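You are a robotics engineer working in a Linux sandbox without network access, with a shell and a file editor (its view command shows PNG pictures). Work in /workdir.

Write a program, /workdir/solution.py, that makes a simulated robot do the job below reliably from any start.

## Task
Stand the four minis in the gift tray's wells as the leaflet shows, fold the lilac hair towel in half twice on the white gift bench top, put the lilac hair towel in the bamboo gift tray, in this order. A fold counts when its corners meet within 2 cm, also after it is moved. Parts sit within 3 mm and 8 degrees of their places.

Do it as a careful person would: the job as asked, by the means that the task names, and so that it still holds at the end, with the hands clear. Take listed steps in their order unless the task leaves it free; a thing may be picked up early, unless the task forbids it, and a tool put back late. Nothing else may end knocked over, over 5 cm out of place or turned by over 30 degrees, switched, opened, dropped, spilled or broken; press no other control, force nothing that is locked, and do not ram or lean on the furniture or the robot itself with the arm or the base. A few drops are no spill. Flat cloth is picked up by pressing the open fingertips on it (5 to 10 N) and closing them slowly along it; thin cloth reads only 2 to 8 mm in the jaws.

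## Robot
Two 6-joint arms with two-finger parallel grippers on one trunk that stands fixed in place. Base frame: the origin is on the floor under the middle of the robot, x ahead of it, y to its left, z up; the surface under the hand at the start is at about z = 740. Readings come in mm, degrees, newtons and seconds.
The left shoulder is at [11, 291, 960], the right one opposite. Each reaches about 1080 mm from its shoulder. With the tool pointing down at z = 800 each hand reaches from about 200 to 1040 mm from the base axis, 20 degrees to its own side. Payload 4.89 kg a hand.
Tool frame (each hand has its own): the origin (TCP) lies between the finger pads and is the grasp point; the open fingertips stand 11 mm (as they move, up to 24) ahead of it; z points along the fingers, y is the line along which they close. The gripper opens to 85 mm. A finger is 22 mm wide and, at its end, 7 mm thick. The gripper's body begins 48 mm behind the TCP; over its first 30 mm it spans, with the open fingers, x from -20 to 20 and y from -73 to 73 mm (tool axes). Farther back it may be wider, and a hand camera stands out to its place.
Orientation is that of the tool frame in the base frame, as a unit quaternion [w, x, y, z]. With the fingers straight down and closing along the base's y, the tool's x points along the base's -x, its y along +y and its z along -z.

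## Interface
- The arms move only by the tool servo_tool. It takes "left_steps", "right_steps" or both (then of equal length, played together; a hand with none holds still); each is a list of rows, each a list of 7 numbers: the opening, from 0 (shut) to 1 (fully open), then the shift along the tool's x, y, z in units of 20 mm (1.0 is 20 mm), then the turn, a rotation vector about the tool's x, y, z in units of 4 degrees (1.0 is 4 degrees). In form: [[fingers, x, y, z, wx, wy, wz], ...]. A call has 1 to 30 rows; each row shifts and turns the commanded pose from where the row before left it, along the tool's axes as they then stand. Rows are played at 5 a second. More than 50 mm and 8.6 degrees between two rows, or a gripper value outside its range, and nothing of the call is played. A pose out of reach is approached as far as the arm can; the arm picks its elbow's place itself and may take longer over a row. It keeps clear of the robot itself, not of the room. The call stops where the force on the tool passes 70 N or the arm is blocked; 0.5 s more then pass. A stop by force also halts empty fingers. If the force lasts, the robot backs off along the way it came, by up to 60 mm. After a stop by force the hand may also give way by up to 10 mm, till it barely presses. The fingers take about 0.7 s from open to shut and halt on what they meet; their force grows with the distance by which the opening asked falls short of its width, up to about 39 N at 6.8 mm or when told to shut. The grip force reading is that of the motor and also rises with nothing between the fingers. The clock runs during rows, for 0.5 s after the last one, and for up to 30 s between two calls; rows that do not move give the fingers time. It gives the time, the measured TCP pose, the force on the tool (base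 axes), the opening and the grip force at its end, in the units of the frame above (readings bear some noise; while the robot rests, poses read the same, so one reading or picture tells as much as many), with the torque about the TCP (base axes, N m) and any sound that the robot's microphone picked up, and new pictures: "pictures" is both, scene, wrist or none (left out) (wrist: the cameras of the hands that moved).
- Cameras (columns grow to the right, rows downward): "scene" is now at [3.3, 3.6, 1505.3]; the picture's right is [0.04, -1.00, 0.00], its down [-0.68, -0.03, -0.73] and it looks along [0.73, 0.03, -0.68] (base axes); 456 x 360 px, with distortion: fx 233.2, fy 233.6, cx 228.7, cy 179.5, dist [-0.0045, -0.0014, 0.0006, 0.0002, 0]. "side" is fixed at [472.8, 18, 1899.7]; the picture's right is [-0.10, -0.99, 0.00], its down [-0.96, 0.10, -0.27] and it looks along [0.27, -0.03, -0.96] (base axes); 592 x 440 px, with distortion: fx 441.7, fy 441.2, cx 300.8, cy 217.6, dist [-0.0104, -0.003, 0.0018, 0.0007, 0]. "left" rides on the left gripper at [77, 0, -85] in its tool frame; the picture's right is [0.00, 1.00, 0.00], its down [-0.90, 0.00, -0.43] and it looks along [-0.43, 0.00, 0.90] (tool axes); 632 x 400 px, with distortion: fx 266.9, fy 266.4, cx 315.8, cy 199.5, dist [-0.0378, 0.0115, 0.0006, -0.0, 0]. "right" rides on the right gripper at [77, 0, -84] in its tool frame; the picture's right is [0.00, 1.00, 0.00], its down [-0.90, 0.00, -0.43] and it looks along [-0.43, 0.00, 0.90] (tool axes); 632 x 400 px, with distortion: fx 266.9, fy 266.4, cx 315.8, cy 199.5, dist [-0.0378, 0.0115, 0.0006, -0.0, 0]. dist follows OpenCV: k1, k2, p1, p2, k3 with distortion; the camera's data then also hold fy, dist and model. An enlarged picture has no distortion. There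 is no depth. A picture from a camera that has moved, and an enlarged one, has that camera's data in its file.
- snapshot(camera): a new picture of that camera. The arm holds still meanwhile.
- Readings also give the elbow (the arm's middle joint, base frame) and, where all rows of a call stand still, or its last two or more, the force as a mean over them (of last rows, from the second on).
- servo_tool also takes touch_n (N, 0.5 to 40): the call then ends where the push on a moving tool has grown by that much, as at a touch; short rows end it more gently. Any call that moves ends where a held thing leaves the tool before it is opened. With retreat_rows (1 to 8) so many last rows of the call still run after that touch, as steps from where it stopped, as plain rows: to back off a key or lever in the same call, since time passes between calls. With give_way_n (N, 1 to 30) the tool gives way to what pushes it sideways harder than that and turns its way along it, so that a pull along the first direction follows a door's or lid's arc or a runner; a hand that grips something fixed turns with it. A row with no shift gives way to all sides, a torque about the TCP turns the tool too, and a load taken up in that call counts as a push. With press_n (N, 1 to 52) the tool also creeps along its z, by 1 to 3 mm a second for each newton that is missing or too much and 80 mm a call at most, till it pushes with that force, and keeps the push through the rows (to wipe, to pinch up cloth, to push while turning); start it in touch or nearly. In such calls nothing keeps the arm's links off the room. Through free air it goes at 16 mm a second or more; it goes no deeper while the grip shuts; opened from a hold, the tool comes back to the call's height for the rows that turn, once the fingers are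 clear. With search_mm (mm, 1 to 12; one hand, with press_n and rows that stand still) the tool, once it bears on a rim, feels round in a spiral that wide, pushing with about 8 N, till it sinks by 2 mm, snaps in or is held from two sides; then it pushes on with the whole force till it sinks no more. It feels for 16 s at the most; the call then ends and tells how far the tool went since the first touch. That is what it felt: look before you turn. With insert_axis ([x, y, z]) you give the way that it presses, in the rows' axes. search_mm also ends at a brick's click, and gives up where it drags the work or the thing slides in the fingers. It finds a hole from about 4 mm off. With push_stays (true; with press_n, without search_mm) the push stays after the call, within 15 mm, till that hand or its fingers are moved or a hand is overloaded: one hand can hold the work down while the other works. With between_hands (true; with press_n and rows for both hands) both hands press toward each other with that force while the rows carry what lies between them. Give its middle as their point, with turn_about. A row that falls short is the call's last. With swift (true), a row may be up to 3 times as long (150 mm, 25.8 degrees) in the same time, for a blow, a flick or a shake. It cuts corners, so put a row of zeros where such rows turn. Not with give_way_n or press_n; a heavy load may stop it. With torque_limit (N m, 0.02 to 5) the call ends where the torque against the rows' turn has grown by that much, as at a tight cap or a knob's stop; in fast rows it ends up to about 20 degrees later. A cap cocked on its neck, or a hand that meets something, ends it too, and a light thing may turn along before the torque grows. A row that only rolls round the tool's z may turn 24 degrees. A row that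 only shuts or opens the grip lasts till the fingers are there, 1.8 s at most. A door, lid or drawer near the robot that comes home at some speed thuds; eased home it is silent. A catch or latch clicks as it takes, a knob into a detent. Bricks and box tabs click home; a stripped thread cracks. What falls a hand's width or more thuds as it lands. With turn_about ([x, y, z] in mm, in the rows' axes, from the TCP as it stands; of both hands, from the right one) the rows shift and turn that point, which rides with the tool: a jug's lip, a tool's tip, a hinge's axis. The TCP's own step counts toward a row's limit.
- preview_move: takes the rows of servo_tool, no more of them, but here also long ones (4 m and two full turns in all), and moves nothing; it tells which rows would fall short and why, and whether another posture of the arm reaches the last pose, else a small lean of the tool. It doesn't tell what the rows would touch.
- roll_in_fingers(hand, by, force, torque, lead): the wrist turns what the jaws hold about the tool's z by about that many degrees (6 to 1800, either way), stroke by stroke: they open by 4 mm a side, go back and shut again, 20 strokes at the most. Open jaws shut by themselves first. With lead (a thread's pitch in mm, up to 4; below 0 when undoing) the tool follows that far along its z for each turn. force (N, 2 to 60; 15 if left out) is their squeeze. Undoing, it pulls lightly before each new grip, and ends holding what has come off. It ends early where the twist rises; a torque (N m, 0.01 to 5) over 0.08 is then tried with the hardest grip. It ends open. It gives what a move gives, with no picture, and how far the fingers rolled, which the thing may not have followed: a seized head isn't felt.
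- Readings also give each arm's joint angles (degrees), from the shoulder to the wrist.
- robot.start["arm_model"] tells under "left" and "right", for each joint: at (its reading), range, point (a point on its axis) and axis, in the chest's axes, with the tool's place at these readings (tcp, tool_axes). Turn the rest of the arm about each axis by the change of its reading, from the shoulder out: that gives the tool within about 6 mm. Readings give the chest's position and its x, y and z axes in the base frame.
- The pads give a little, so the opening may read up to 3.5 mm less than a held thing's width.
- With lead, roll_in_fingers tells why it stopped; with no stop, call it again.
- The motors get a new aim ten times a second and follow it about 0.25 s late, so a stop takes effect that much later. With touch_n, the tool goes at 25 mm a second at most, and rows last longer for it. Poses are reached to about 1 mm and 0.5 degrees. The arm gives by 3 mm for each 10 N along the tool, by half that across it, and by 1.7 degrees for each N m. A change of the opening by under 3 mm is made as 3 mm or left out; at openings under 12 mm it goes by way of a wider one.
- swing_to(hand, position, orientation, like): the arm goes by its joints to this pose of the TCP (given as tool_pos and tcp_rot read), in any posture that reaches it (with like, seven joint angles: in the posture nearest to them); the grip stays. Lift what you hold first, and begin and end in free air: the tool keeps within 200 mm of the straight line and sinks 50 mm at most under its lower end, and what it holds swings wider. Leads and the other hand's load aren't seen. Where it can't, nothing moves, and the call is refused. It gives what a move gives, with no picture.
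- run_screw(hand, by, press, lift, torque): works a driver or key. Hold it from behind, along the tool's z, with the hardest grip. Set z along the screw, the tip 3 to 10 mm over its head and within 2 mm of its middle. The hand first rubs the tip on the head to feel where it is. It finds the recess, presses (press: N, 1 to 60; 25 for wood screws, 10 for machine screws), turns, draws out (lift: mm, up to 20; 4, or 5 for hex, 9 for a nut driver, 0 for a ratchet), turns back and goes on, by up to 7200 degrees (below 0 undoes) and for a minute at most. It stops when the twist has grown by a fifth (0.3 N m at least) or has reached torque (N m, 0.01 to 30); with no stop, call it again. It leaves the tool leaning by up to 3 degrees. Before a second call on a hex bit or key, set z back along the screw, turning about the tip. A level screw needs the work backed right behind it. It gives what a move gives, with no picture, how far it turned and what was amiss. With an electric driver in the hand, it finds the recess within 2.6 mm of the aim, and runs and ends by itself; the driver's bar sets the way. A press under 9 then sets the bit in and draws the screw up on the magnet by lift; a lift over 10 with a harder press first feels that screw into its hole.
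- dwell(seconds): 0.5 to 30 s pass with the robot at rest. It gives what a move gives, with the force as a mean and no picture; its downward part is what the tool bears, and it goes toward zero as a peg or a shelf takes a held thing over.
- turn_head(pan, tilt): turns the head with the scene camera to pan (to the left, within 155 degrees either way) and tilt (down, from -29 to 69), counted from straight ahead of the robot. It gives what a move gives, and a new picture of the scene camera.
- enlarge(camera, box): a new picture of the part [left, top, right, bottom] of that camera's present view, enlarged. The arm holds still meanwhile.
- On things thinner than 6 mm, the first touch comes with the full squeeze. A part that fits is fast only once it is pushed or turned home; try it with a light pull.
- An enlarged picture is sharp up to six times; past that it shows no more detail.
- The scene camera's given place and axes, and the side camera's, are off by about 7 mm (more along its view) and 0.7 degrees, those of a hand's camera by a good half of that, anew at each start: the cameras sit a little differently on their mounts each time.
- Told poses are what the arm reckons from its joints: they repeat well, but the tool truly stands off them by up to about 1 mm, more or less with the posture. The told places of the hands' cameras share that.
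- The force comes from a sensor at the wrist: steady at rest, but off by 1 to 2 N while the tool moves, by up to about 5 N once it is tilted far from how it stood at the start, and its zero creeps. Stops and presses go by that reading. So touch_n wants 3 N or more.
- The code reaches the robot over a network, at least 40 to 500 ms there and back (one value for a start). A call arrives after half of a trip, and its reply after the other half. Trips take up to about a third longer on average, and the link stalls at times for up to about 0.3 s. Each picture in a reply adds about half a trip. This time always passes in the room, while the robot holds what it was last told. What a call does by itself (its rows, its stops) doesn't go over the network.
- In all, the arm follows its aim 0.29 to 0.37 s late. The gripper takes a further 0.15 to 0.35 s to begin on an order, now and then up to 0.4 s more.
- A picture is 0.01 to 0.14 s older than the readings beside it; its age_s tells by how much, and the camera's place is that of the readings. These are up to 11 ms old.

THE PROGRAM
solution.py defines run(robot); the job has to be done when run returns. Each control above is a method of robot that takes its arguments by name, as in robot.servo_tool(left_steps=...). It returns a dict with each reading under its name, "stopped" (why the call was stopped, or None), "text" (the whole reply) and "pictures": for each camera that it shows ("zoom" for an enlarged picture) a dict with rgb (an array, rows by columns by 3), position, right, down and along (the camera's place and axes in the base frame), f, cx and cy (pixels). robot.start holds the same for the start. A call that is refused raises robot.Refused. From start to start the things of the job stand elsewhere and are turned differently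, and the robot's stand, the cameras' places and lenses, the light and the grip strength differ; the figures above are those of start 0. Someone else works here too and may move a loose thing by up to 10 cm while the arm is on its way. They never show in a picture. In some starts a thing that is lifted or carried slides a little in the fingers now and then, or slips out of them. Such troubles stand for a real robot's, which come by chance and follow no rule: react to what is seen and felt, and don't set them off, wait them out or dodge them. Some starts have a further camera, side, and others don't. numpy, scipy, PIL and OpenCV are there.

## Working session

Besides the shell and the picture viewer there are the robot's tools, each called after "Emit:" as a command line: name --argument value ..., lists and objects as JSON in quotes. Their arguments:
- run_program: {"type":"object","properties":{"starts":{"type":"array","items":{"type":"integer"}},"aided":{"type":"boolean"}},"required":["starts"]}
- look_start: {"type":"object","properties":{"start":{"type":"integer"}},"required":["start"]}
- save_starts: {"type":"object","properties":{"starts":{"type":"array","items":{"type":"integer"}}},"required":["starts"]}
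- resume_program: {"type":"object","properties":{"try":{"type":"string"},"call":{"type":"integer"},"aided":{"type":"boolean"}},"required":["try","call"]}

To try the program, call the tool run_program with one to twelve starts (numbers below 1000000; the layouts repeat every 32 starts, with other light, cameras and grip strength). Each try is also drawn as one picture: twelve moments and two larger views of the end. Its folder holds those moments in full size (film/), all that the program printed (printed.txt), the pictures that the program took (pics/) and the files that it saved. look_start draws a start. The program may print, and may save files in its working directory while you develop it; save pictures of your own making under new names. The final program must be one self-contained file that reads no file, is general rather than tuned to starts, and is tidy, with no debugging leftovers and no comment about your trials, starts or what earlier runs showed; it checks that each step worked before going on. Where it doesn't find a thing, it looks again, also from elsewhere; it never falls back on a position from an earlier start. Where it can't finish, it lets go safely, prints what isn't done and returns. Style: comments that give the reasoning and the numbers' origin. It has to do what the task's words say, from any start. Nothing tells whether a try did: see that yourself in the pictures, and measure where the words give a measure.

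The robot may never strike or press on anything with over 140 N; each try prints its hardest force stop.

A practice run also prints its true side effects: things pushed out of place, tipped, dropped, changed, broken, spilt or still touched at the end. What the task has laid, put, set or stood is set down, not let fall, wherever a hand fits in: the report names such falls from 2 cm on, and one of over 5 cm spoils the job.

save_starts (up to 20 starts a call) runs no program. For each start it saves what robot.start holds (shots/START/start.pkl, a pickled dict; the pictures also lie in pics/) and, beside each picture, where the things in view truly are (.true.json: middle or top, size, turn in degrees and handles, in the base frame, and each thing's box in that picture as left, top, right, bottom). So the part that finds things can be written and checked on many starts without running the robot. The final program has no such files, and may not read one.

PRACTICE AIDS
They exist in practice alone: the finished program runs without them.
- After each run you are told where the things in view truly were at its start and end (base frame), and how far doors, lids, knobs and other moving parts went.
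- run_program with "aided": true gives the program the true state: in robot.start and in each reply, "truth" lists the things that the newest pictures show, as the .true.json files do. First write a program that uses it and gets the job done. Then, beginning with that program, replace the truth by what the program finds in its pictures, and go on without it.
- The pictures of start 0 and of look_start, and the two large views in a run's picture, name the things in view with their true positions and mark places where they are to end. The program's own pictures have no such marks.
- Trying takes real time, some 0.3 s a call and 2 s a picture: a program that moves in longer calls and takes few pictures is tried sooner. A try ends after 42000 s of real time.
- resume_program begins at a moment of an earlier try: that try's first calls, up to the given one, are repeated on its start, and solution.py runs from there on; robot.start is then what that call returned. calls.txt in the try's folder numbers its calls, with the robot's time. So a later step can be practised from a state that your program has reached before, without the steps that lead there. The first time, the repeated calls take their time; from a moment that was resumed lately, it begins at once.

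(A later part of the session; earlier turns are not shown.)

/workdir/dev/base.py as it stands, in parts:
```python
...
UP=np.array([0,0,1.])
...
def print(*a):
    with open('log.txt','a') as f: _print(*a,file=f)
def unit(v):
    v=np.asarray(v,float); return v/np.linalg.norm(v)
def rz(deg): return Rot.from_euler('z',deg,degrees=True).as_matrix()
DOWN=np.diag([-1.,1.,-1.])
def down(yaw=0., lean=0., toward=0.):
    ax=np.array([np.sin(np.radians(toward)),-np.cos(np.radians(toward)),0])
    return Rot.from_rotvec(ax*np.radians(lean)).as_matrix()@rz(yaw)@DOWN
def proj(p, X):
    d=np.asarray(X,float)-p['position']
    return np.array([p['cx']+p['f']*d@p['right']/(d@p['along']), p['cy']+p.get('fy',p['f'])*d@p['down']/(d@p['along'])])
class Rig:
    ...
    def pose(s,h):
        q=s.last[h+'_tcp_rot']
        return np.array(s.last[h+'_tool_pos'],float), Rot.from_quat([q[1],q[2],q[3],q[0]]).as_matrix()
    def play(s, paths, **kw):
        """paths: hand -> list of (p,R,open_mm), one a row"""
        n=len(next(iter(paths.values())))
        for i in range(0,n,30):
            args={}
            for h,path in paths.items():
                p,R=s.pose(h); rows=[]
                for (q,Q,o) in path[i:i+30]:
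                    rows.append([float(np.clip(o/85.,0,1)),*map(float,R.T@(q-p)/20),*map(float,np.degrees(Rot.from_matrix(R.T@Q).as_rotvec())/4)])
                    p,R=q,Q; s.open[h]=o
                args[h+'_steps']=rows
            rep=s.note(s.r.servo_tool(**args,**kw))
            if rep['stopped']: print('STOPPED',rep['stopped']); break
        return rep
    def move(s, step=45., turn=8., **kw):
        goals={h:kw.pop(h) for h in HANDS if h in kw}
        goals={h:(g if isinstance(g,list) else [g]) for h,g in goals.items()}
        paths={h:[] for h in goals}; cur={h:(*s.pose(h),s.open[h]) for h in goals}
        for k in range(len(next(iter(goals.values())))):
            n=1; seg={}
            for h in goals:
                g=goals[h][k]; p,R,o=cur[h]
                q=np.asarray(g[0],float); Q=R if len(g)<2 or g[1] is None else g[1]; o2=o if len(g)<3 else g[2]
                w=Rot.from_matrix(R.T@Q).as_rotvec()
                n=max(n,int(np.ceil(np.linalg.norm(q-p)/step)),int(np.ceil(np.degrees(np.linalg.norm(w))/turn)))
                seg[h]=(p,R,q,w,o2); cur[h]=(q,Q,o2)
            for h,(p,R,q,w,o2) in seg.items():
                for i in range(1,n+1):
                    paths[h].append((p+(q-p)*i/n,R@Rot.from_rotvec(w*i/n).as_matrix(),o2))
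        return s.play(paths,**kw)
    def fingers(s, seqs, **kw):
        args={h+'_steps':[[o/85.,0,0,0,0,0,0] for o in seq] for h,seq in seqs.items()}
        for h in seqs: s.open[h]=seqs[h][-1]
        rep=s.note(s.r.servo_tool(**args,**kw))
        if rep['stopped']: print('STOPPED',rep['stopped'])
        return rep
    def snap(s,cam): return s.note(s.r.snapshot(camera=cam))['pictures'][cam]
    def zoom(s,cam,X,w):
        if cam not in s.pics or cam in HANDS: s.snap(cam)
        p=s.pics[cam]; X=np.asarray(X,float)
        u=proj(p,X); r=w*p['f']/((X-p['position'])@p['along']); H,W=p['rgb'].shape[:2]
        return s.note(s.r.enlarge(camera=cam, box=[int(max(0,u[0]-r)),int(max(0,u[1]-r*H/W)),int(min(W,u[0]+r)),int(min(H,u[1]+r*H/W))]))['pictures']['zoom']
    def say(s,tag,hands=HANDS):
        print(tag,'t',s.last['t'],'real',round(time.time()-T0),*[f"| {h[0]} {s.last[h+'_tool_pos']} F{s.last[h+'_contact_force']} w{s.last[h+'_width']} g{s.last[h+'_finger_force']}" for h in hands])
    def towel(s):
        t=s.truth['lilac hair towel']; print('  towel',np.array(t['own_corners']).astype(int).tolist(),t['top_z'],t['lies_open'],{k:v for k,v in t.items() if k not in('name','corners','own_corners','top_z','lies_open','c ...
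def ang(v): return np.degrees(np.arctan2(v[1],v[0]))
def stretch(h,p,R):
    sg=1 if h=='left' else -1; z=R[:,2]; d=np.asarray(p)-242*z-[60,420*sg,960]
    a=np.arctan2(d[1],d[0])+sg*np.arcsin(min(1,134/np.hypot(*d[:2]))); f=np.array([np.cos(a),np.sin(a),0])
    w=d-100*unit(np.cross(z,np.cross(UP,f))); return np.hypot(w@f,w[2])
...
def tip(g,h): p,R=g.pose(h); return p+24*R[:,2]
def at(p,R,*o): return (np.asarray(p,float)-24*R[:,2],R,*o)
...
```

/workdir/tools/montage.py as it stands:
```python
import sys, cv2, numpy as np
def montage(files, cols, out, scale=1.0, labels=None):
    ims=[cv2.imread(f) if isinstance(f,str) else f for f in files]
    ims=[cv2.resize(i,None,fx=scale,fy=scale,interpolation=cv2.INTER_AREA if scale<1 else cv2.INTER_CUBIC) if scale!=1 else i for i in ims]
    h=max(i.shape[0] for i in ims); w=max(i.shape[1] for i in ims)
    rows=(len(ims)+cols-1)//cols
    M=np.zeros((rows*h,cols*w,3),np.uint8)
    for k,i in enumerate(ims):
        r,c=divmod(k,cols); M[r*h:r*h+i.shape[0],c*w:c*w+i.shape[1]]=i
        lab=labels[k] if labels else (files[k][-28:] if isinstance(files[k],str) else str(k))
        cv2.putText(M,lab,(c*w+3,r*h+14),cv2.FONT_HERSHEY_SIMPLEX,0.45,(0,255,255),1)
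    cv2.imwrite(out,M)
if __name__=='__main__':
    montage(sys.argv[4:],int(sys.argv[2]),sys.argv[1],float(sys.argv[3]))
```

Emit:
resume_program --try "006_start16" --call 20 --aided true

```text
start 16: the program ran to its end; ended at 82 s after 15 calls; force stops 0; side effects: none; picture: runs/007_start16/film.png
truly, at the start (base frame, mm): bamboo gift tray middle [809.0, -225.0, 756.0], turned 90.0 degrees; green mini shampoo bottle middle [828.0, -513.0, 784.0], turned -34.0 degrees; orange mini conditioner bottle middle [693.0, -501.0, 784.0], turned 90.0 degrees; brown mini hair oil bottle middle [957.0, -425.0, 774.0], turned 5.0 degrees; pink mini hair mask jar middle [814.0, -429.0, 763.0], turned 78.0 degrees; lilac hair towel middle [859.0, 237.0, 743.0], its own corners [[689.0, 38.0, 743.0], [978.0, 3.0, 743.0], [1033.0, 438.0, 743.0], [736.0, 472.0, 745.0]], 99% lying open; white gift bench top top [960.0, 0.0, 740.0], turned -90.0 degrees; bamboo gift tray top [809.0, -257.0, 746.0], turned 90.0 degrees
truly, at the end (base frame, mm): bamboo gift tray middle [809.0, -225.0, 756.0], turned 90.0 degrees; green mini shampoo bottle middle [828.0, -513.0, 784.0], turned -34.0 degrees; orange mini conditioner bottle middle [693.0, -501.0, 784.0], turned 90.0 degrees; brown mini hair oil bottle middle [957.0, -425.0, 774.0], turned 5.0 degrees; pink mini hair mask jar middle [814.0, -429.0, 763.0], turned 78.0 degrees; lilac hair towel middle [727.0, 199.0, 751.0], its own corners [[630.0, 125.0, 752.0], [632.0, 126.0, 758.0], [633.0, 117.0, 736.0], [633.0, 125.0, 746.0]], 26% lying open; white gift bench top top [960.0, 0.0, 740.0], turned -90.0 degrees; bamboo gift tray top [809.0, -257.0, 746.0], turned 90.0 degrees
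```

```bash
cd /workdir; d=$(ls -d runs/007*); echo $d; cat $d/log.txt | sed 's/ {}//';  python3 tools/montage.py scratch/m.png 5 0.8 $(ls $d/pics/*zoom.png | tail -5)
```

```text
runs/007_start16
  towel [[836, 255, 755], [833, 255, 761], [838, 261, 743], [834, 254, 749]] 780.0 0.26
[[-2, -6, 12], [-5, -6, 18], [0, 0, 0], [-4, -7, 6]]
pressed t 61.0 real 352 | l [737.9, 194.0, 764.9] F[-0.4, 0.2, 4.9] w85.7 g0.7
slid t 62.7 real 370 | l [767.1, 194.3, 763.8] F[-2.6, -0.1, 5.3] w86.4 g1.3
[0.17, 0.01, 2.8]
slid t 64.4 real 389 | l [797.4, 194.2, 763.3] F[-2.1, 0.1, 6.4] w86.4 g1.7
[0.17, 0.01, 2.8]
  towel [[892, 255, 756], [888, 255, 762], [894, 261, 743], [890, 254, 750]] 778.0 0.26
[[-2, -6, 13], [-6, -6, 19], [0, 0, 0], [-4, -7, 7]]
turned t 67.8 real 427 | l [798.1, 194.1, 763.7] F[0.4, 0.1, 6.5] w85.9 g1.0
[-0.02, 0.06, 0.11]
  towel [[902, 147, 757], [900, 149, 763], [908, 149, 743], [900, 148, 750]] 780.0 0.26
[[-1, -6, 14], [-4, -7, 20], [0, 0, 0], [-3, -7, 7]]
turned t 71.3 real 467 | l [798.6, 194.8, 763.6] F[0.3, -0.1, 7.0] w85.9 g1.2
[0.02, 0.02, 0.13]
  towel [[813, 84, 757], [813, 86, 763], [819, 79, 743], [813, 85, 750]] 780.0 0.26
[[-1, -8, 14], [-3, -9, 20], [0, 0, 0], [-2, -8, 7]]
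turned t 74.8 real 498 | l [798.2, 194.5, 763.8] F[0.1, -0.4, 6.0] w85.9 g1.6
[0.06, 0.05, 0.12]
  towel [[714, 124, 757], [715, 125, 762], [714, 116, 743], [716, 124, 750]] 780.0 0.25
[[0, -8, 14], [-1, -9, 19], [0, 0, 0], [-2, -8, 7]]
slid t 78.3 real 532 | l [718.9, 194.2, 763.1] F[2.3, 0.0, 6.0] w86.9 g1.8
  towel [[630, 125, 752], [632, 126, 758], [633, 117, 736], [633, 125, 746]] 770.0 0.26
[[3, -8, 16], [1, -9, 22], [0, 0, 0], [0, -8, 10]]
```

View /workdir/scratch/m.png

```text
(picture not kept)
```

```bash
cd /workdir && cat > dev/e6.py <<'EOF'
X=np.array([1.,0,0]); Y=np.array([0,1.,0]); F=np.array([1.,1,0])
PARK={'left':([560,480,960],down(0)),'right':([520,-330,960],down(0))}
YAW={'left':-90,'right':90}
def rel(C,k=2): return np.round(C-C[k]).astype(int).tolist()
def slide(g,h,c,yaw,way,z=755,press=5):
    g.move(**{h:[(c*F+UP*880,down(yaw),85),(c*F+UP*(z+14),)]})
    g.fingers({h:[85]*9},press_n=press); g.say('pressed',[h])
    for q,y in way:
        g.move(**{h:(q*F+UP*g.pose(h)[0][2],down(y))},step=14,turn=5,press_n=press)
    g.say('slid',[h])
    g.move(**{h:[(g.pose(h)[0]+UP*90,),(PARK[h][0],down(YAW[h],30,0))]})
def edge_grasp(g,E,ys,z,pitch=22,W=65):
    R={h:down(YAW[h],90-pitch,0) for h in ys}; p={h:np.array([E-2,ys[h],z]) for h in ys}
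    g.move(**{h:[at(p[h]-X*80+UP*100,R[h],W),at(p[h]-X*60,R[h]),at(p[h]-X*30,R[h]),at(p[h],R[h])] for h in ys},pictures='wrist')
    g.fingers({h:[40,20,0,0] for h in ys}); g.say('grasped',ys)
def fold(g,E,hands,near,far,L,crease):
    C=g.towel(); ym=C[near,1].mean(); wid=hands.pop('w')
    edge_grasp(g,E,hands,746); C=g.towel()
    P={h:tip(g,h) for h in hands}; p=np.mean(list(P.values()),0)
    bite=np.linalg.norm((C[near].mean(0)-p)[[0,2]]); print('bite',bite)
    free=L/2-bite-crease
    q=np.array([E-free*0.66,p[1],745+free*0.72])
    def pair(way): return {h:[at(m+P[h]-p,down(YAW[h],l,0)) for m,l in way] for h in hands}
    g.move(**pair([(p+(q-p)*.3,55),(q,30)]),step=25); C0=C
    g.snap('scene'); C=g.towel()
    T=np.array([C[far,0].mean()-bite-2,p[1]+C[far,1].mean()-C0[near,1].mean(),762 if L==LL[0] else 768])
    g.move(**pair([(q+(T-q)*s+UP*L*0.2*np.sin(np.pi*s),30-36*s) for s in np.linspace(0,1,16)[1:]]),pictures='wrist'); g.say('over',hands); g.towel()
    g.fingers({h:[20,45] for h in hands})
    g.move(**{h:[(g.pose(h)[0]+[12,0,15],down(YAW[h])),(g.pose(h)[0]+[0,0,90],),(PARK[h][0],)] for h in hands})
    g.zoom('scene',[E+100,p[1],750],280); return g.towel()
def run(robot):
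    global LL
    g=Rig(robot)
    var={841:0,880:0,842:1,859:1,845:0,810:1}[int(g.truth['lilac hair towel']['centre'][0])]
    E=g.truth['white gift bench top_top']['top'][0]-310; Yt=g.truth['bamboo gift tray']['centre'][1]+150; O=24
    C=g.towel(); nr,fr,fl,nl=C; c=C.mean(0)
    u=unit((fr-nr+fl-nl)*F); a=ang(u); h='left'
    if var==0:
        LL=[295,440]; yc=Yt+270
        slide(g,h,c-u*40,a,[(np.array([E-O+108,yc,0]),0)],746)
        g.zoom('scene',[E+100,yc,750],330); C=g.towel()
        C=fold(g,E,dict(left=C[3,1]-22,right=C[0,1]+22,w=0),[0,3],[1,2],295,15); print('ERR1',C[0]-C[1],C[3]-C[2])
        v=unit((C[2]-C[1])*F); c=(C[1]+C[2])/2-np.cross(v,UP)*72; a=ang(v)-90
        slide(g,h,c,a,[(np.array([E+230,yc,0]),a),(np.array([E+230,yc,0]),90),(np.array([E-O+220,yc,0]),90)],750)
        g.zoom('scene',[E+150,yc,750],330); C=g.towel(); print('ERR1b',C[0]-C[1],C[3]-C[2])
        C=fold(g,E,dict(left=C[2:,1].mean()-60,w=0),[2,3],[0,1],440,15); print('ERR2',rel(C,1))
        c=C[1]-[105,70,0]
        slide(g,h,c,90,[(c+X*30,90),(c+X*30,0),(c+X*30,-90),(np.array([E-O+105,min(c[1],150),0]),-90)],755)
    else:
        LL=[440,295]; yc=Yt+290
        slide(g,h,c,a,[(np.array([E+265,yc,0]),-90),(np.array([E-O+220,yc-60,0]),-90)],746)
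        g.zoom('scene',[E+150,yc,750],330); C=g.towel()
        C=fold(g,E,dict(left=C[0,1]-22,right=C[1,1]+22,w=0),[0,1],[2,3],440,15); print('ERR1',C[0]-C[3],C[1]-C[2])
        v=unit((C[3]-C[2])*F); c=(C[3]+C[2])/2-np.cross(v,UP)*108; a=ang(v)-90
        slide(g,h,c,a,[(np.array([E+180,c[1],0]),a),(np.array([E+180,c[1],0]),-90),(np.array([E-O+148,c[1]-30,0]),-90)],750)
        g.zoom('scene',[E+150,yc,750],330); C=g.towel(); print('ERR1b',C[0]-C[3],C[1]-C[2])
        C=fold(g,E,dict(left=C[1:3,1].mean()+185,right=C[1:3,1].mean()+22,w=0),[1,2],[0,3],295,15); print('ERR2',rel(C,3))
        c=C[3]+[-70,105,0]
        slide(g,h,c,0,[(c+X*50,0),(c+X*50,-90),(np.array([E-O+105,min(c[1],150),0]),-90)],755)
    g.zoom('scene',[E+100,150,750],250); C=g.towel(); print('ERR2b',rel(C,1+2*var))
    h='right'; yaw=90; sd=-1 if var else 1
    edge_grasp(g,E,{h:C[:,1].mean()+60*sd},749); C=g.towel(); p=tip(g,h); L=195
    g.move(right=[at(p+[0,0,60],down(yaw,55,0)),at(p+[60,0,L+50],down(yaw,25,0))],step=25); g.say('lifted',[h])
    g.zoom('scene',tip(g,h)-[0,0,100],200); g.towel()
    tr=g.truth['bamboo gift tray_top']; c=np.array(tr['top']); ta=(tr['yaw']+90+45)%180-45; d=rz(ta)@X; c=c-np.cross(UP,d)*12*sd
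    def P(s,z,lean):
        q=c+d*s+UP*z; R=down(yaw+ta,lean,ta)
        for l in range(40):
            R2=down(0,l,ang(q-[60,-420,0]))@DOWN@R
            if stretch(h,q-24*R2[:,2],R2)<800: break
        return at(q,R2)
    g.move(right=[at(p+[60,-40,L+110],down(yaw,25,0)),P(100,L+110,25),P(130,L+30,25)],step=30); g.say('above',[h])
    g.zoom('scene',tip(g,h)-[0,0,100],200); g.towel()
    e=-80
    g.move(right=[P(100,L+5,25),P(60,L-30,25),P(15,L-75,28),P(e+35,65,32),P(e,22,35)],step=15,pictures='wrist'); g.say('laid',[h]); g.towel()
    g.fingers({h:[22,28]})
    g.move(right=[P(e-18,42,35),P(e-45,80,35),P(e-150,200,30)],step=20); g.say('out',[h])
    g.move(right=([550,-450,950],))
    g.zoom('scene',c,200); C=g.towel()
    print('ERR3',rel(C,1+2*var))
EOF
cat dev/base.py dev/e6.py > solution.py
```

```text
(no output)
```

Emit:
run_program --starts '[0,2,14,16]' --aided true

```text
start 0: the program ran to its end; ended at 121 s after 47 calls; force stops 0; side effects: none; picture: runs/008_start0/film.png
truly, at the start (base frame, mm): bamboo gift tray middle [812.0, -181.0, 756.0], turned -92.0 degrees; green mini shampoo bottle middle [849.0, -475.0, 784.0], turned -121.0 degrees; orange mini conditioner bottle middle [667.0, -407.0, 784.0], turned -168.0 degrees; brown mini hair oil bottle middle [861.0, -395.0, 774.0], turned 31.0 degrees; pink mini hair mask jar middle [740.0, -463.0, 763.0], turned -19.0 degrees; lilac hair towel middle [841.0, 268.0, 743.0], its own corners [[627.0, 117.0, 743.0], [899.0, 12.0, 743.0], [1058.0, 420.0, 743.0], [779.0, 526.0, 745.0]], 99% lying open; white gift bench top top [910.0, 50.0, 740.0], turned -90.0 degrees; bamboo gift tray top [813.0, -149.0, 746.0], turned -92.0 degrees
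truly, at the end (base frame, mm): bamboo gift tray middle [812.0, -181.0, 756.0], turned -92.0 degrees; green mini shampoo bottle middle [849.0, -475.0, 784.0], turned -121.0 degrees; orange mini conditioner bottle middle [667.0, -407.0, 784.0], turned -168.0 degrees; brown mini hair oil bottle middle [861.0, -395.0, 774.0], turned 31.0 degrees; pink mini hair mask jar middle [740.0, -463.0, 763.0], turned -19.0 degrees; lilac hair towel middle [789.0, 191.0, 751.0], its own corners [[719.0, 176.0, 750.0], [817.0, -13.0, 743.0], [894.0, 401.0, 743.0], [620.0, 287.0, 743.0]], 60% lying open; white gift bench top top [910.0, 50.0, 740.0], turned -90.0 degrees; bamboo gift tray top [813.0, -149.0, 746.0], turned -92.0 degrees

start 2: the program crashed; ended at 82 s after 34 calls; force stops 0; side effects: none; picture: runs/008_start2/film.png
truly, at the start (base frame, mm): bamboo gift tray middle [880.0, -323.0, 756.0], turned -179.0 degrees; green mini shampoo bottle middle [825.0, -618.0, 784.0], turned 72.0 degrees; orange mini conditioner bottle middle [753.0, -571.0, 784.0], turned -126.0 degrees; brown mini hair oil bottle middle [934.0, -572.0, 774.0], turned 178.0 degrees; pink mini hair mask jar middle [859.0, -541.0, 763.0], turned 100.0 degrees; lilac hair towel middle [880.0, 70.0, 743.0], its own corners [[698.0, -118.0, 743.0], [985.0, -171.0, 743.0], [1065.0, 260.0, 743.0], [771.0, 312.0, 745.0]], 99% lying open; white gift bench top top [960.0, -100.0, 740.0], turned -90.0 degrees; bamboo gift tray top [912.0, -323.0, 746.0], turned -179.0 degrees
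truly, at the end (base frame, mm): bamboo gift tray middle [880.0, -323.0, 756.0], turned -179.0 degrees; green mini shampoo bottle middle [825.0, -618.0, 784.0], turned 72.0 degrees; orange mini conditioner bottle middle [753.0, -571.0, 784.0], turned -126.0 degrees; brown mini hair oil bottle middle [934.0, -572.0, 774.0], turned 178.0 degrees; pink mini hair mask jar middle [859.0, -541.0, 763.0], turned 100.0 degrees; lilac hair towel middle [858.0, 108.0, 748.0], its own corners [[1070.0, 126.0, 753.0], [1071.0, 123.0, 743.0], [725.0, 255.0, 743.0], [726.0, 257.0, 751.0]], 47% lying open; white gift bench top top [960.0, -100.0, 740.0], turned -90.0 degrees; bamboo gift tray top [912.0, -323.0, 746.0], turned -179.0 degrees
Traceback (most recent call last):
  File "solution.py", line 143, in run
    slide(g,h,c,90,[(c+X*30,90),(c+X*30,0),(c+X*30,-90),(np.array([E-O+105,min(c[1],150),0]),-90)],755)
    ~~~~~^^^^^^^^^^^^^^^^^^^^^^^^^^^^^^^^^^^^^^^^^^^^^^^^^^^^^^^^^^^^^^^^^^^^^^^^^^^^^^^^^^^^^^^^^^^^^^
  File "solution.py", line 104, in slide
    g.move(**{h:(q*F+UP*g.pose(h)[0][2],down(y))},step=14,turn=5,press_n=press)
    ~~~~~~^^^^^^^^^^^^^^^^^^^^^^^^^^^^^^^^^^^^^^^^^^^^^^^^^^^^^^^^^^^^^^^^^^^^^
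  File "solution.py", line 60, in move
    return s.play(paths,**kw)
           ~~~~~~^^^^^^^^^^^^
  File "solution.py", line 42, in play
    rep=s.note(s.r.servo_tool(**args,**kw))
               ~~~~~~~~~~~~~~^^^^^^^^^^^^^
Refused: row 1 steps farther than a row can; nothing moved

start 14: the program ran to its end; ended at 118 s after 48 calls; force stops 2, the hardest at 92 N; side effects: none; picture: runs/008_start14/film.png
truly, at the start (base frame, mm): bamboo gift tray middle [788.0, -114.0, 756.0], turned -89.0 degrees; green mini shampoo bottle middle [852.0, -365.0, 784.0], turned 55.0 degrees; orange mini conditioner bottle middle [786.0, -411.0, 784.0], turned -116.0 degrees; brown mini hair oil bottle middle [741.0, -324.0, 774.0], turned 116.0 degrees; pink mini hair mask jar middle [673.0, -324.0, 763.0], turned -108.0 degrees; lilac hair towel middle [842.0, 342.0, 743.0], its own corners [[661.0, 153.0, 743.0], [948.0, 101.0, 743.0], [1027.0, 532.0, 743.0], [732.0, 583.0, 745.0]], 99% lying open; white gift bench top top [910.0, 100.0, 740.0], turned -90.0 degrees; bamboo gift tray top [787.0, -82.0, 746.0], turned -89.0 degrees
truly, at the end (base frame, mm): bamboo gift tray middle [788.0, -114.0, 756.0], turned -89.0 degrees; green mini shampoo bottle middle [852.0, -365.0, 784.0], turned 55.0 degrees; orange mini conditioner bottle middle [786.0, -411.0, 784.0], turned -116.0 degrees; brown mini hair oil bottle middle [741.0, -324.0, 774.0], turned 116.0 degrees; pink mini hair mask jar middle [673.0, -324.0, 763.0], turned -108.0 degrees; lilac hair towel middle [794.0, 160.0, 752.0], its own corners [[606.0, 54.0, 743.0], [900.0, 26.0, 743.0], [948.0, 338.0, 743.0], [693.0, 202.0, 743.0]], 54% lying open; white gift bench top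 top [910.0, 100.0, 740.0], turned -90.0 degrees; bamboo gift tray top [787.0, -82.0, 746.0], turned -89.0 degrees

start 16: the program ran to its end; ended at 117 s after 47 calls; force stops 0; side effects: none; picture: runs/008_start16/film.png
truly, at the start (base frame, mm): bamboo gift tray middle [809.0, -225.0, 756.0], turned 90.0 degrees; green mini shampoo bottle middle [828.0, -513.0, 784.0], turned -34.0 degrees; orange mini conditioner bottle middle [693.0, -501.0, 784.0], turned 90.0 degrees; brown mini hair oil bottle middle [957.0, -425.0, 774.0], turned 5.0 degrees; pink mini hair mask jar middle [814.0, -429.0, 763.0], turned 78.0 degrees; lilac hair towel middle [859.0, 237.0, 743.0], its own corners [[689.0, 38.0, 743.0], [978.0, 3.0, 743.0], [1033.0, 438.0, 743.0], [736.0, 472.0, 745.0]], 99% lying open; white gift bench top top [960.0, 0.0, 740.0], turned -90.0 degrees; bamboo gift tray top [809.0, -257.0, 746.0], turned 90.0 degrees
truly, at the end (base frame, mm): bamboo gift tray middle [848.0, -252.0, 756.0], turned 90.0 degrees; green mini shampoo bottle middle [828.0, -513.0, 784.0], turned -34.0 degrees; orange mini conditioner bottle middle [693.0, -501.0, 784.0], turned 90.0 degrees; brown mini hair oil bottle middle [957.0, -425.0, 774.0], turned 5.0 degrees; pink mini hair mask jar middle [814.0, -429.0, 763.0], turned 78.0 degrees; lilac hair towel middle [844.0, 125.0, 751.0], its own corners [[641.0, 82.0, 743.0], [913.0, -40.0, 743.0], [1037.0, 250.0, 743.0], [748.0, 218.0, 743.0]], 56% lying open; white gift bench top top [960.0, 0.0, 740.0], turned -90.0 degrees; bamboo gift tray top [847.0, -283.0, 746.0], turned 90.0 degrees
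```

```bash
cd /workdir; for s in 0 2 14 16; do echo == $s; grep -E "^(ERR|STOP|var|bite|L |grasped)" runs/008_start$s/log.txt; done;  python3 tools/montage.py scratch/m.png 8 0.52 $(for s in 0 2 14 16; do ls runs/008_start$s/pics/*zoom.png; done)
```

```text
== 0
grasped t 21.4 real 59 | l [510.4, 451.1, 879.2] F[-1.2, -2.5, 1.2] w0.0 g29.4 | r [511.6, -12.2, 874.4] F[3.4, -2.9, -1.6] w0.0 g29.0
bite 134.95927771929004
ERR1 [-298.    0.   -3.] [-298.   18.    1.]
ERR1b [-242. -174.    0.] [-244.   52.    3.]
grasped t 58.2 real 185 | l [660.0, 377.5, 907.5] F[0.1, -1.2, -0.1] w0.0 g31.2
bite 155.5718741948452
ERR2 [[-242, -174, 0], [0, 0, 0], [-137, 186, 0], [-381, 238, 3]]
ERR2b [[-98, 189, 7], [0, 0, 0], [77, 414, 0], [-197, 300, 0]]
grasped t 98.2 real 367 | r [578.2, 271.5, 756.8] F[2.6, -2.6, -0.8] w0.0 g30.7
ERR3 [[-98, 189, 7], [0, 0, 0], [77, 414, 0], [-197, 300, 0]]
== 2
grasped t 22.9 real 70 | l [626.6, 294.6, 754.3] F[-1.2, -1.1, -1.0] w2.4 g44.9 | r [625.2, -101.1, 754.4] F[-1.5, 1.2, -0.8] w2.4 g45.0
bite 8.093166525891789
ERR1 [ 2.  2. 10.] [3. 0. 8.]
ERR1b [-1.  3. 10.] [1. 2. 8.]
grasped t 63.7 real 325 | l [694.8, 299.9, 903.8] F[0.5, -0.1, -0.3] w0.0 g32.6
bite 136.79689448272538
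ERR2 [[-1, 3, 10], [0, 0, 0], [-346, 132, 0], [-345, 134, 8]]
== 14
grasped t 23.1 real 93 | l [576.5, 234.0, 755.3] F[-0.5, -2.3, -3.0] w0.0 g15.4 | r [576.0, 107.3, 755.3] F[-1.9, -2.2, 1.9] w0.0 g16.9
bite 117.57282128682017
ERR1 [-236. -230.   -1.] [-210. -201.    0.]
ERR1b [-236. -230.   -1.] [-210. -201.    0.]
grasped t 51.0 real 149 | l [506.4, 389.4, 873.1] F[0.4, -1.0, -1.4] w0.0 g15.0 | r [523.1, 212.3, 858.9] F[-1.7, -2.1, 1.7] w0.0 g15.7
bite 422.23421724430284
STOPPED stopped in row 10 (right hand): the force on the tool passed its limit at 92 N (the readings are from after the stop); the commanded pose is now the measured one
STOPPED stopped in row 3 (left hand): the force on the tool passed its limit at 81 N (the readings are from after the stop); the commanded pose is now the measured one
ERR2 [[-236, -231, -1], [6, -402, -1], [218, -200, -1], [0, 0, 0]]
ERR2b [[-87, -148, 0], [207, -176, 0], [255, 136, 0], [0, 0, 0]]
grasped t 95.6 real 323 | r [575.4, 95.2, 758.2] F[-2.5, -2.1, 2.0] w0.0 g16.7
ERR3 [[-87, -148, 0], [207, -176, 0], [255, 136, 0], [0, 0, 0]]
== 16
grasped t 24.5 real 98 | l [625.5, 124.7, 754.4] F[-1.2, -3.0, -4.8] w0.0 g16.1 | r [626.0, 4.1, 754.5] F[-1.7, 3.1, -1.5] w0.0 g16.6
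bite 126.01344180458696
ERR1 [-229. -228.   -1.] [-186. -226.    0.]
ERR1b [-229. -228.   -1.] [-186. -226.    0.]
grasped t 51.6 real 153 | l [860.9, 241.7, 872.1] F[0.2, -0.5, 0.0] w0.0 g18.2 | r [762.4, 161.9, 864.7] F[-0.3, -0.3, 0.2] w0.0 g17.8
bite 205.31806294907548
ERR2 [[-229, -228, -1], [21, -391, -1], [207, -165, -1], [0, 0, 0]]
ERR2b [[-107, -136, 0], [165, -258, 0], [289, 32, 0], [0, 0, 0]]
grasped t 93.6 real 269 | r [626.1, 66.6, 757.4] F[-1.7, 3.8, -1.6] w0.0 g18.1
ERR3 [[-107, -136, 0], [165, -258, 0], [289, 32, 0], [0, 0, 0]]
```

View /workdir/scratch/m.png

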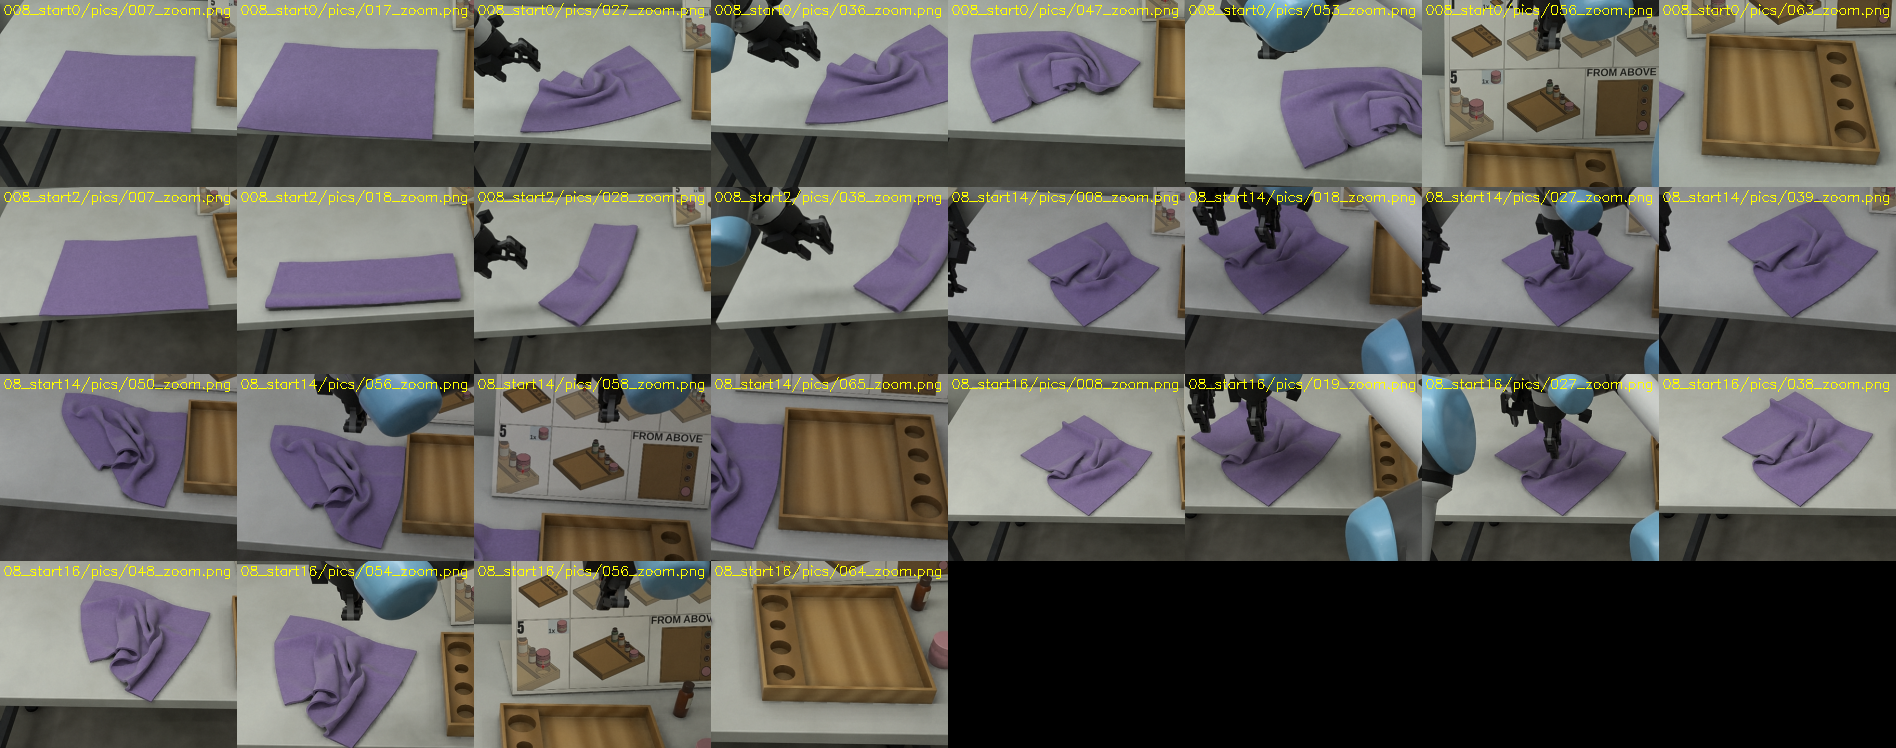

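```bash
cd /workdir && head -12 runs/008_start2/log.txt | cut -c1-150; head -4 runs/008_start0/log.txt | cut -c1-150; python3 - <<'EOF'
s=open('dev/base.py').read()
s=s.replace("""                w=Rot.from_matrix(R.T@Q).as_rotvec()
                n=max(n,int(np.ceil(np.linalg.norm(q-p)/step)),int(np.ceil(np.degrees(np.linalg.norm(w))/turn)))
""","""                w=split(Q)-split(R)
                n=max(n,int(np.ceil(np.linalg.norm(q-p)/step)),int(np.ceil((np.linalg.norm(w)*1.0)/turn)))
""")
s=s.replace("R@Rot.from_rotvec(w*i/n).as_matrix(),o2))","join(split(R)+w*i/n),o2))")
s=s.replace("turn=8.,","turn=7.,")
s=s.replace("def proj(p, X):","""def split(R):
    z=R[:,2]; ax=np.cross(-UP,z); n=np.linalg.norm(ax); w=ax/max(n,1e-9)*np.arctan2(n,-z[2])
    M=Rot.from_rotvec(-w).as_matrix()@R@DOWN
    return np.degrees([w[0],w[1],np.arctan2(M[1,0],M[0,0])])
def join(a): return Rot.from_rotvec(np.radians([a[0],a[1],0])).as_matrix()@rz(a[2])@DOWN
def proj(p, X):""")
s=s.replace("""            if rep['stopped']: print('STOPPED',rep['stopped']); break
""","""            if rep['stopped']: print('STOPPED',rep['stopped']); raise SystemExit
            if any(np.linalg.norm(s.pose(h)[0]-path[i:i+30][-1][0])>(15 if 'press_n' in kw else 6) for h,path in paths.items()):
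                print('STOP SHORT',[path[i:i+30][-1][0] for path in paths.values()],rep['text']); raise SystemExit
""")
s=s.replace("raise SystemExit","raise StopIteration")
open('dev/base.py','w').write(s)
s=open('dev/e6.py').read()
s=s.replace("[at(p[h]-X*80+UP*100,R[h],W),at(p[h]-X*60,R[h]),at(p[h]-X*30,R[h]),at(p[h],R[h])]","[at(p[h]-X*40+UP*100,down(YAW[h],55,0),W),at(p[h]-X*40,down(YAW[h],60,0)),at(p[h]-X*20,R[h]),at(p[h],R[h])]")
s=s.replace("def run(robot):","def run(robot):\n    try: run2(robot)\n    except StopIteration: pass\ndef run2(robot):")
s=s.replace("    var={841:0,880:0,842:1,859:1,845:0,810:1}[int(g.truth['lilac hair towel']['centre'][0])]","    var=0; sub={841:0,880:1,842:2,859:3}[int(g.truth['lilac hair towel']['centre'][0])]")
s=s.replace("""    for q,y in way:
        g.move(**{h:(q*F+UP*g.pose(h)[0][2],down(y))},step=14,turn=5,press_n=press)
""","""    g.move(**{h:[(q*F+UP*g.pose(h)[0][2],down(y)) for q,y in way]},step=18,turn=6,press_n=press)
""")
s=s.replace("yc=Yt+270","yc=max(Yt+270,230)").replace("E-O+108,yc,0]),0)],746)","E-O+100,yc,0]),0)],746)")
s=s.replace("""        slide(g,h,c,a,[(np.array([E+230,yc,0]),a),(np.array([E+230,yc,0]),90),(np.array([E-O+220,yc,0]),90)],750)
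""","""        A,B,off=[(140,66,0),(110,84,-90),(140,66,-90),(110,84,0)][sub]; print('var',A,B,off)
        piv=c+v*(220-B); r=440-A-B; sh=E-O-4+B-piv[0]
        way=[(piv+X*sh*s-rz(a+(90-a)*s)@Y*r,a+(90-a)*s+off) for s in np.linspace(0,1,22)]
        slide(g,h,*way[0],way[1:],750)
""")
s=s.replace("""slide(g,h,c,90,[(c+X*30,90),(c+X*30,0),(c+X*30,-90),(np.array([E-O+105,min(c[1],150),0]),-90)],755)""",
"""a=ang(C[1]-g.truth['lilac hair towel']['centre'])-34; print('a',a); Yp=Yt+130
        slide(g,h,c,90,[(c+X*20,90),(np.array([E+135,(c[1]+Yp)/2,0]),0),(np.array([E+125,Yp,0]),-90),(np.array([E-O+102,Yp,0]),-90)],755)""")
open('dev/e6.py','w').write(s)
EOF
cat dev/base.py dev/e6.py > solution.py
```

```text
  towel [[698, -118, 743], [985, -171, 743], [1065, 260, 743], [771, 312, 745]] 752.0 0.99 {}
pressed t 5.9 real 19 | l [840.7, 78.5, 754.4] F[-1.4, 0.8, 4.7] w85.2 g0.0
slid t 8.6 real 36 | l [734.5, 96.7, 754.4] F[1.0, -0.8, 4.2] w85.2 g0.5
  towel [[635, -123, 741], [934, -123, 743], [941, 299, 743], [642, 316, 744]] 747.0 0.99 {}
  towel [[635, -123, 741], [934, -123, 743], [941, 299, 743], [642, 316, 744]] 747.0 0.99 {}
grasped t 22.9 real 70 | l [626.6, 294.6, 754.3] F[-1.2, -1.1, -1.0] w2.4 g44.9 | r [625.2, -101.1, 754.4] F[-1.5, 1.2, -0.8] w2.4 g45.0
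  towel [[638, -123, 748], [934, -123, 743], [941, 300, 743], [643, 316, 748]] 749.0 0.99 {}
bite 8.093166525891789
  towel [[563, -123, 842], [818, -126, 743], [823, 310, 743], [565, 316, 841]] 843.0 0.88 {}
over t 30.5 real 136 | l [813.4, 290.5, 785.0] F[-1.1, 0.0, 0.4] w2.4 g44.5 | r [812.3, -106.6, 783.8] F[-0.3, 0.8, -0.8] w2.4 g45.4
  towel [[811, -128, 766], [820, -126, 743], [823, 310, 743], [812, 312, 770]] 770.0 0.49 {}
  towel [[822, -124, 753], [820, -126, 743], [823, 310, 743], [826, 310, 751]] 761.0 0.5 {}
  towel [[627, 117, 743], [899, 12, 743], [1058, 420, 743], [779, 526, 745]] 752.0 0.99 {}
pressed t 5.8 real 17 | l [803.8, 283.2, 753.8] F[-1.4, 0.1, 5.1] w85.3 g0.2
slid t 8.8 real 35 | l [684.3, 238.9, 753.9] F[1.5, 0.7, 4.2] w85.3 g0.2
  towel [[585, 25, 740], [883, 25, 743], [891, 445, 743], [593, 464, 745]] 747.0 0.99 {}
```

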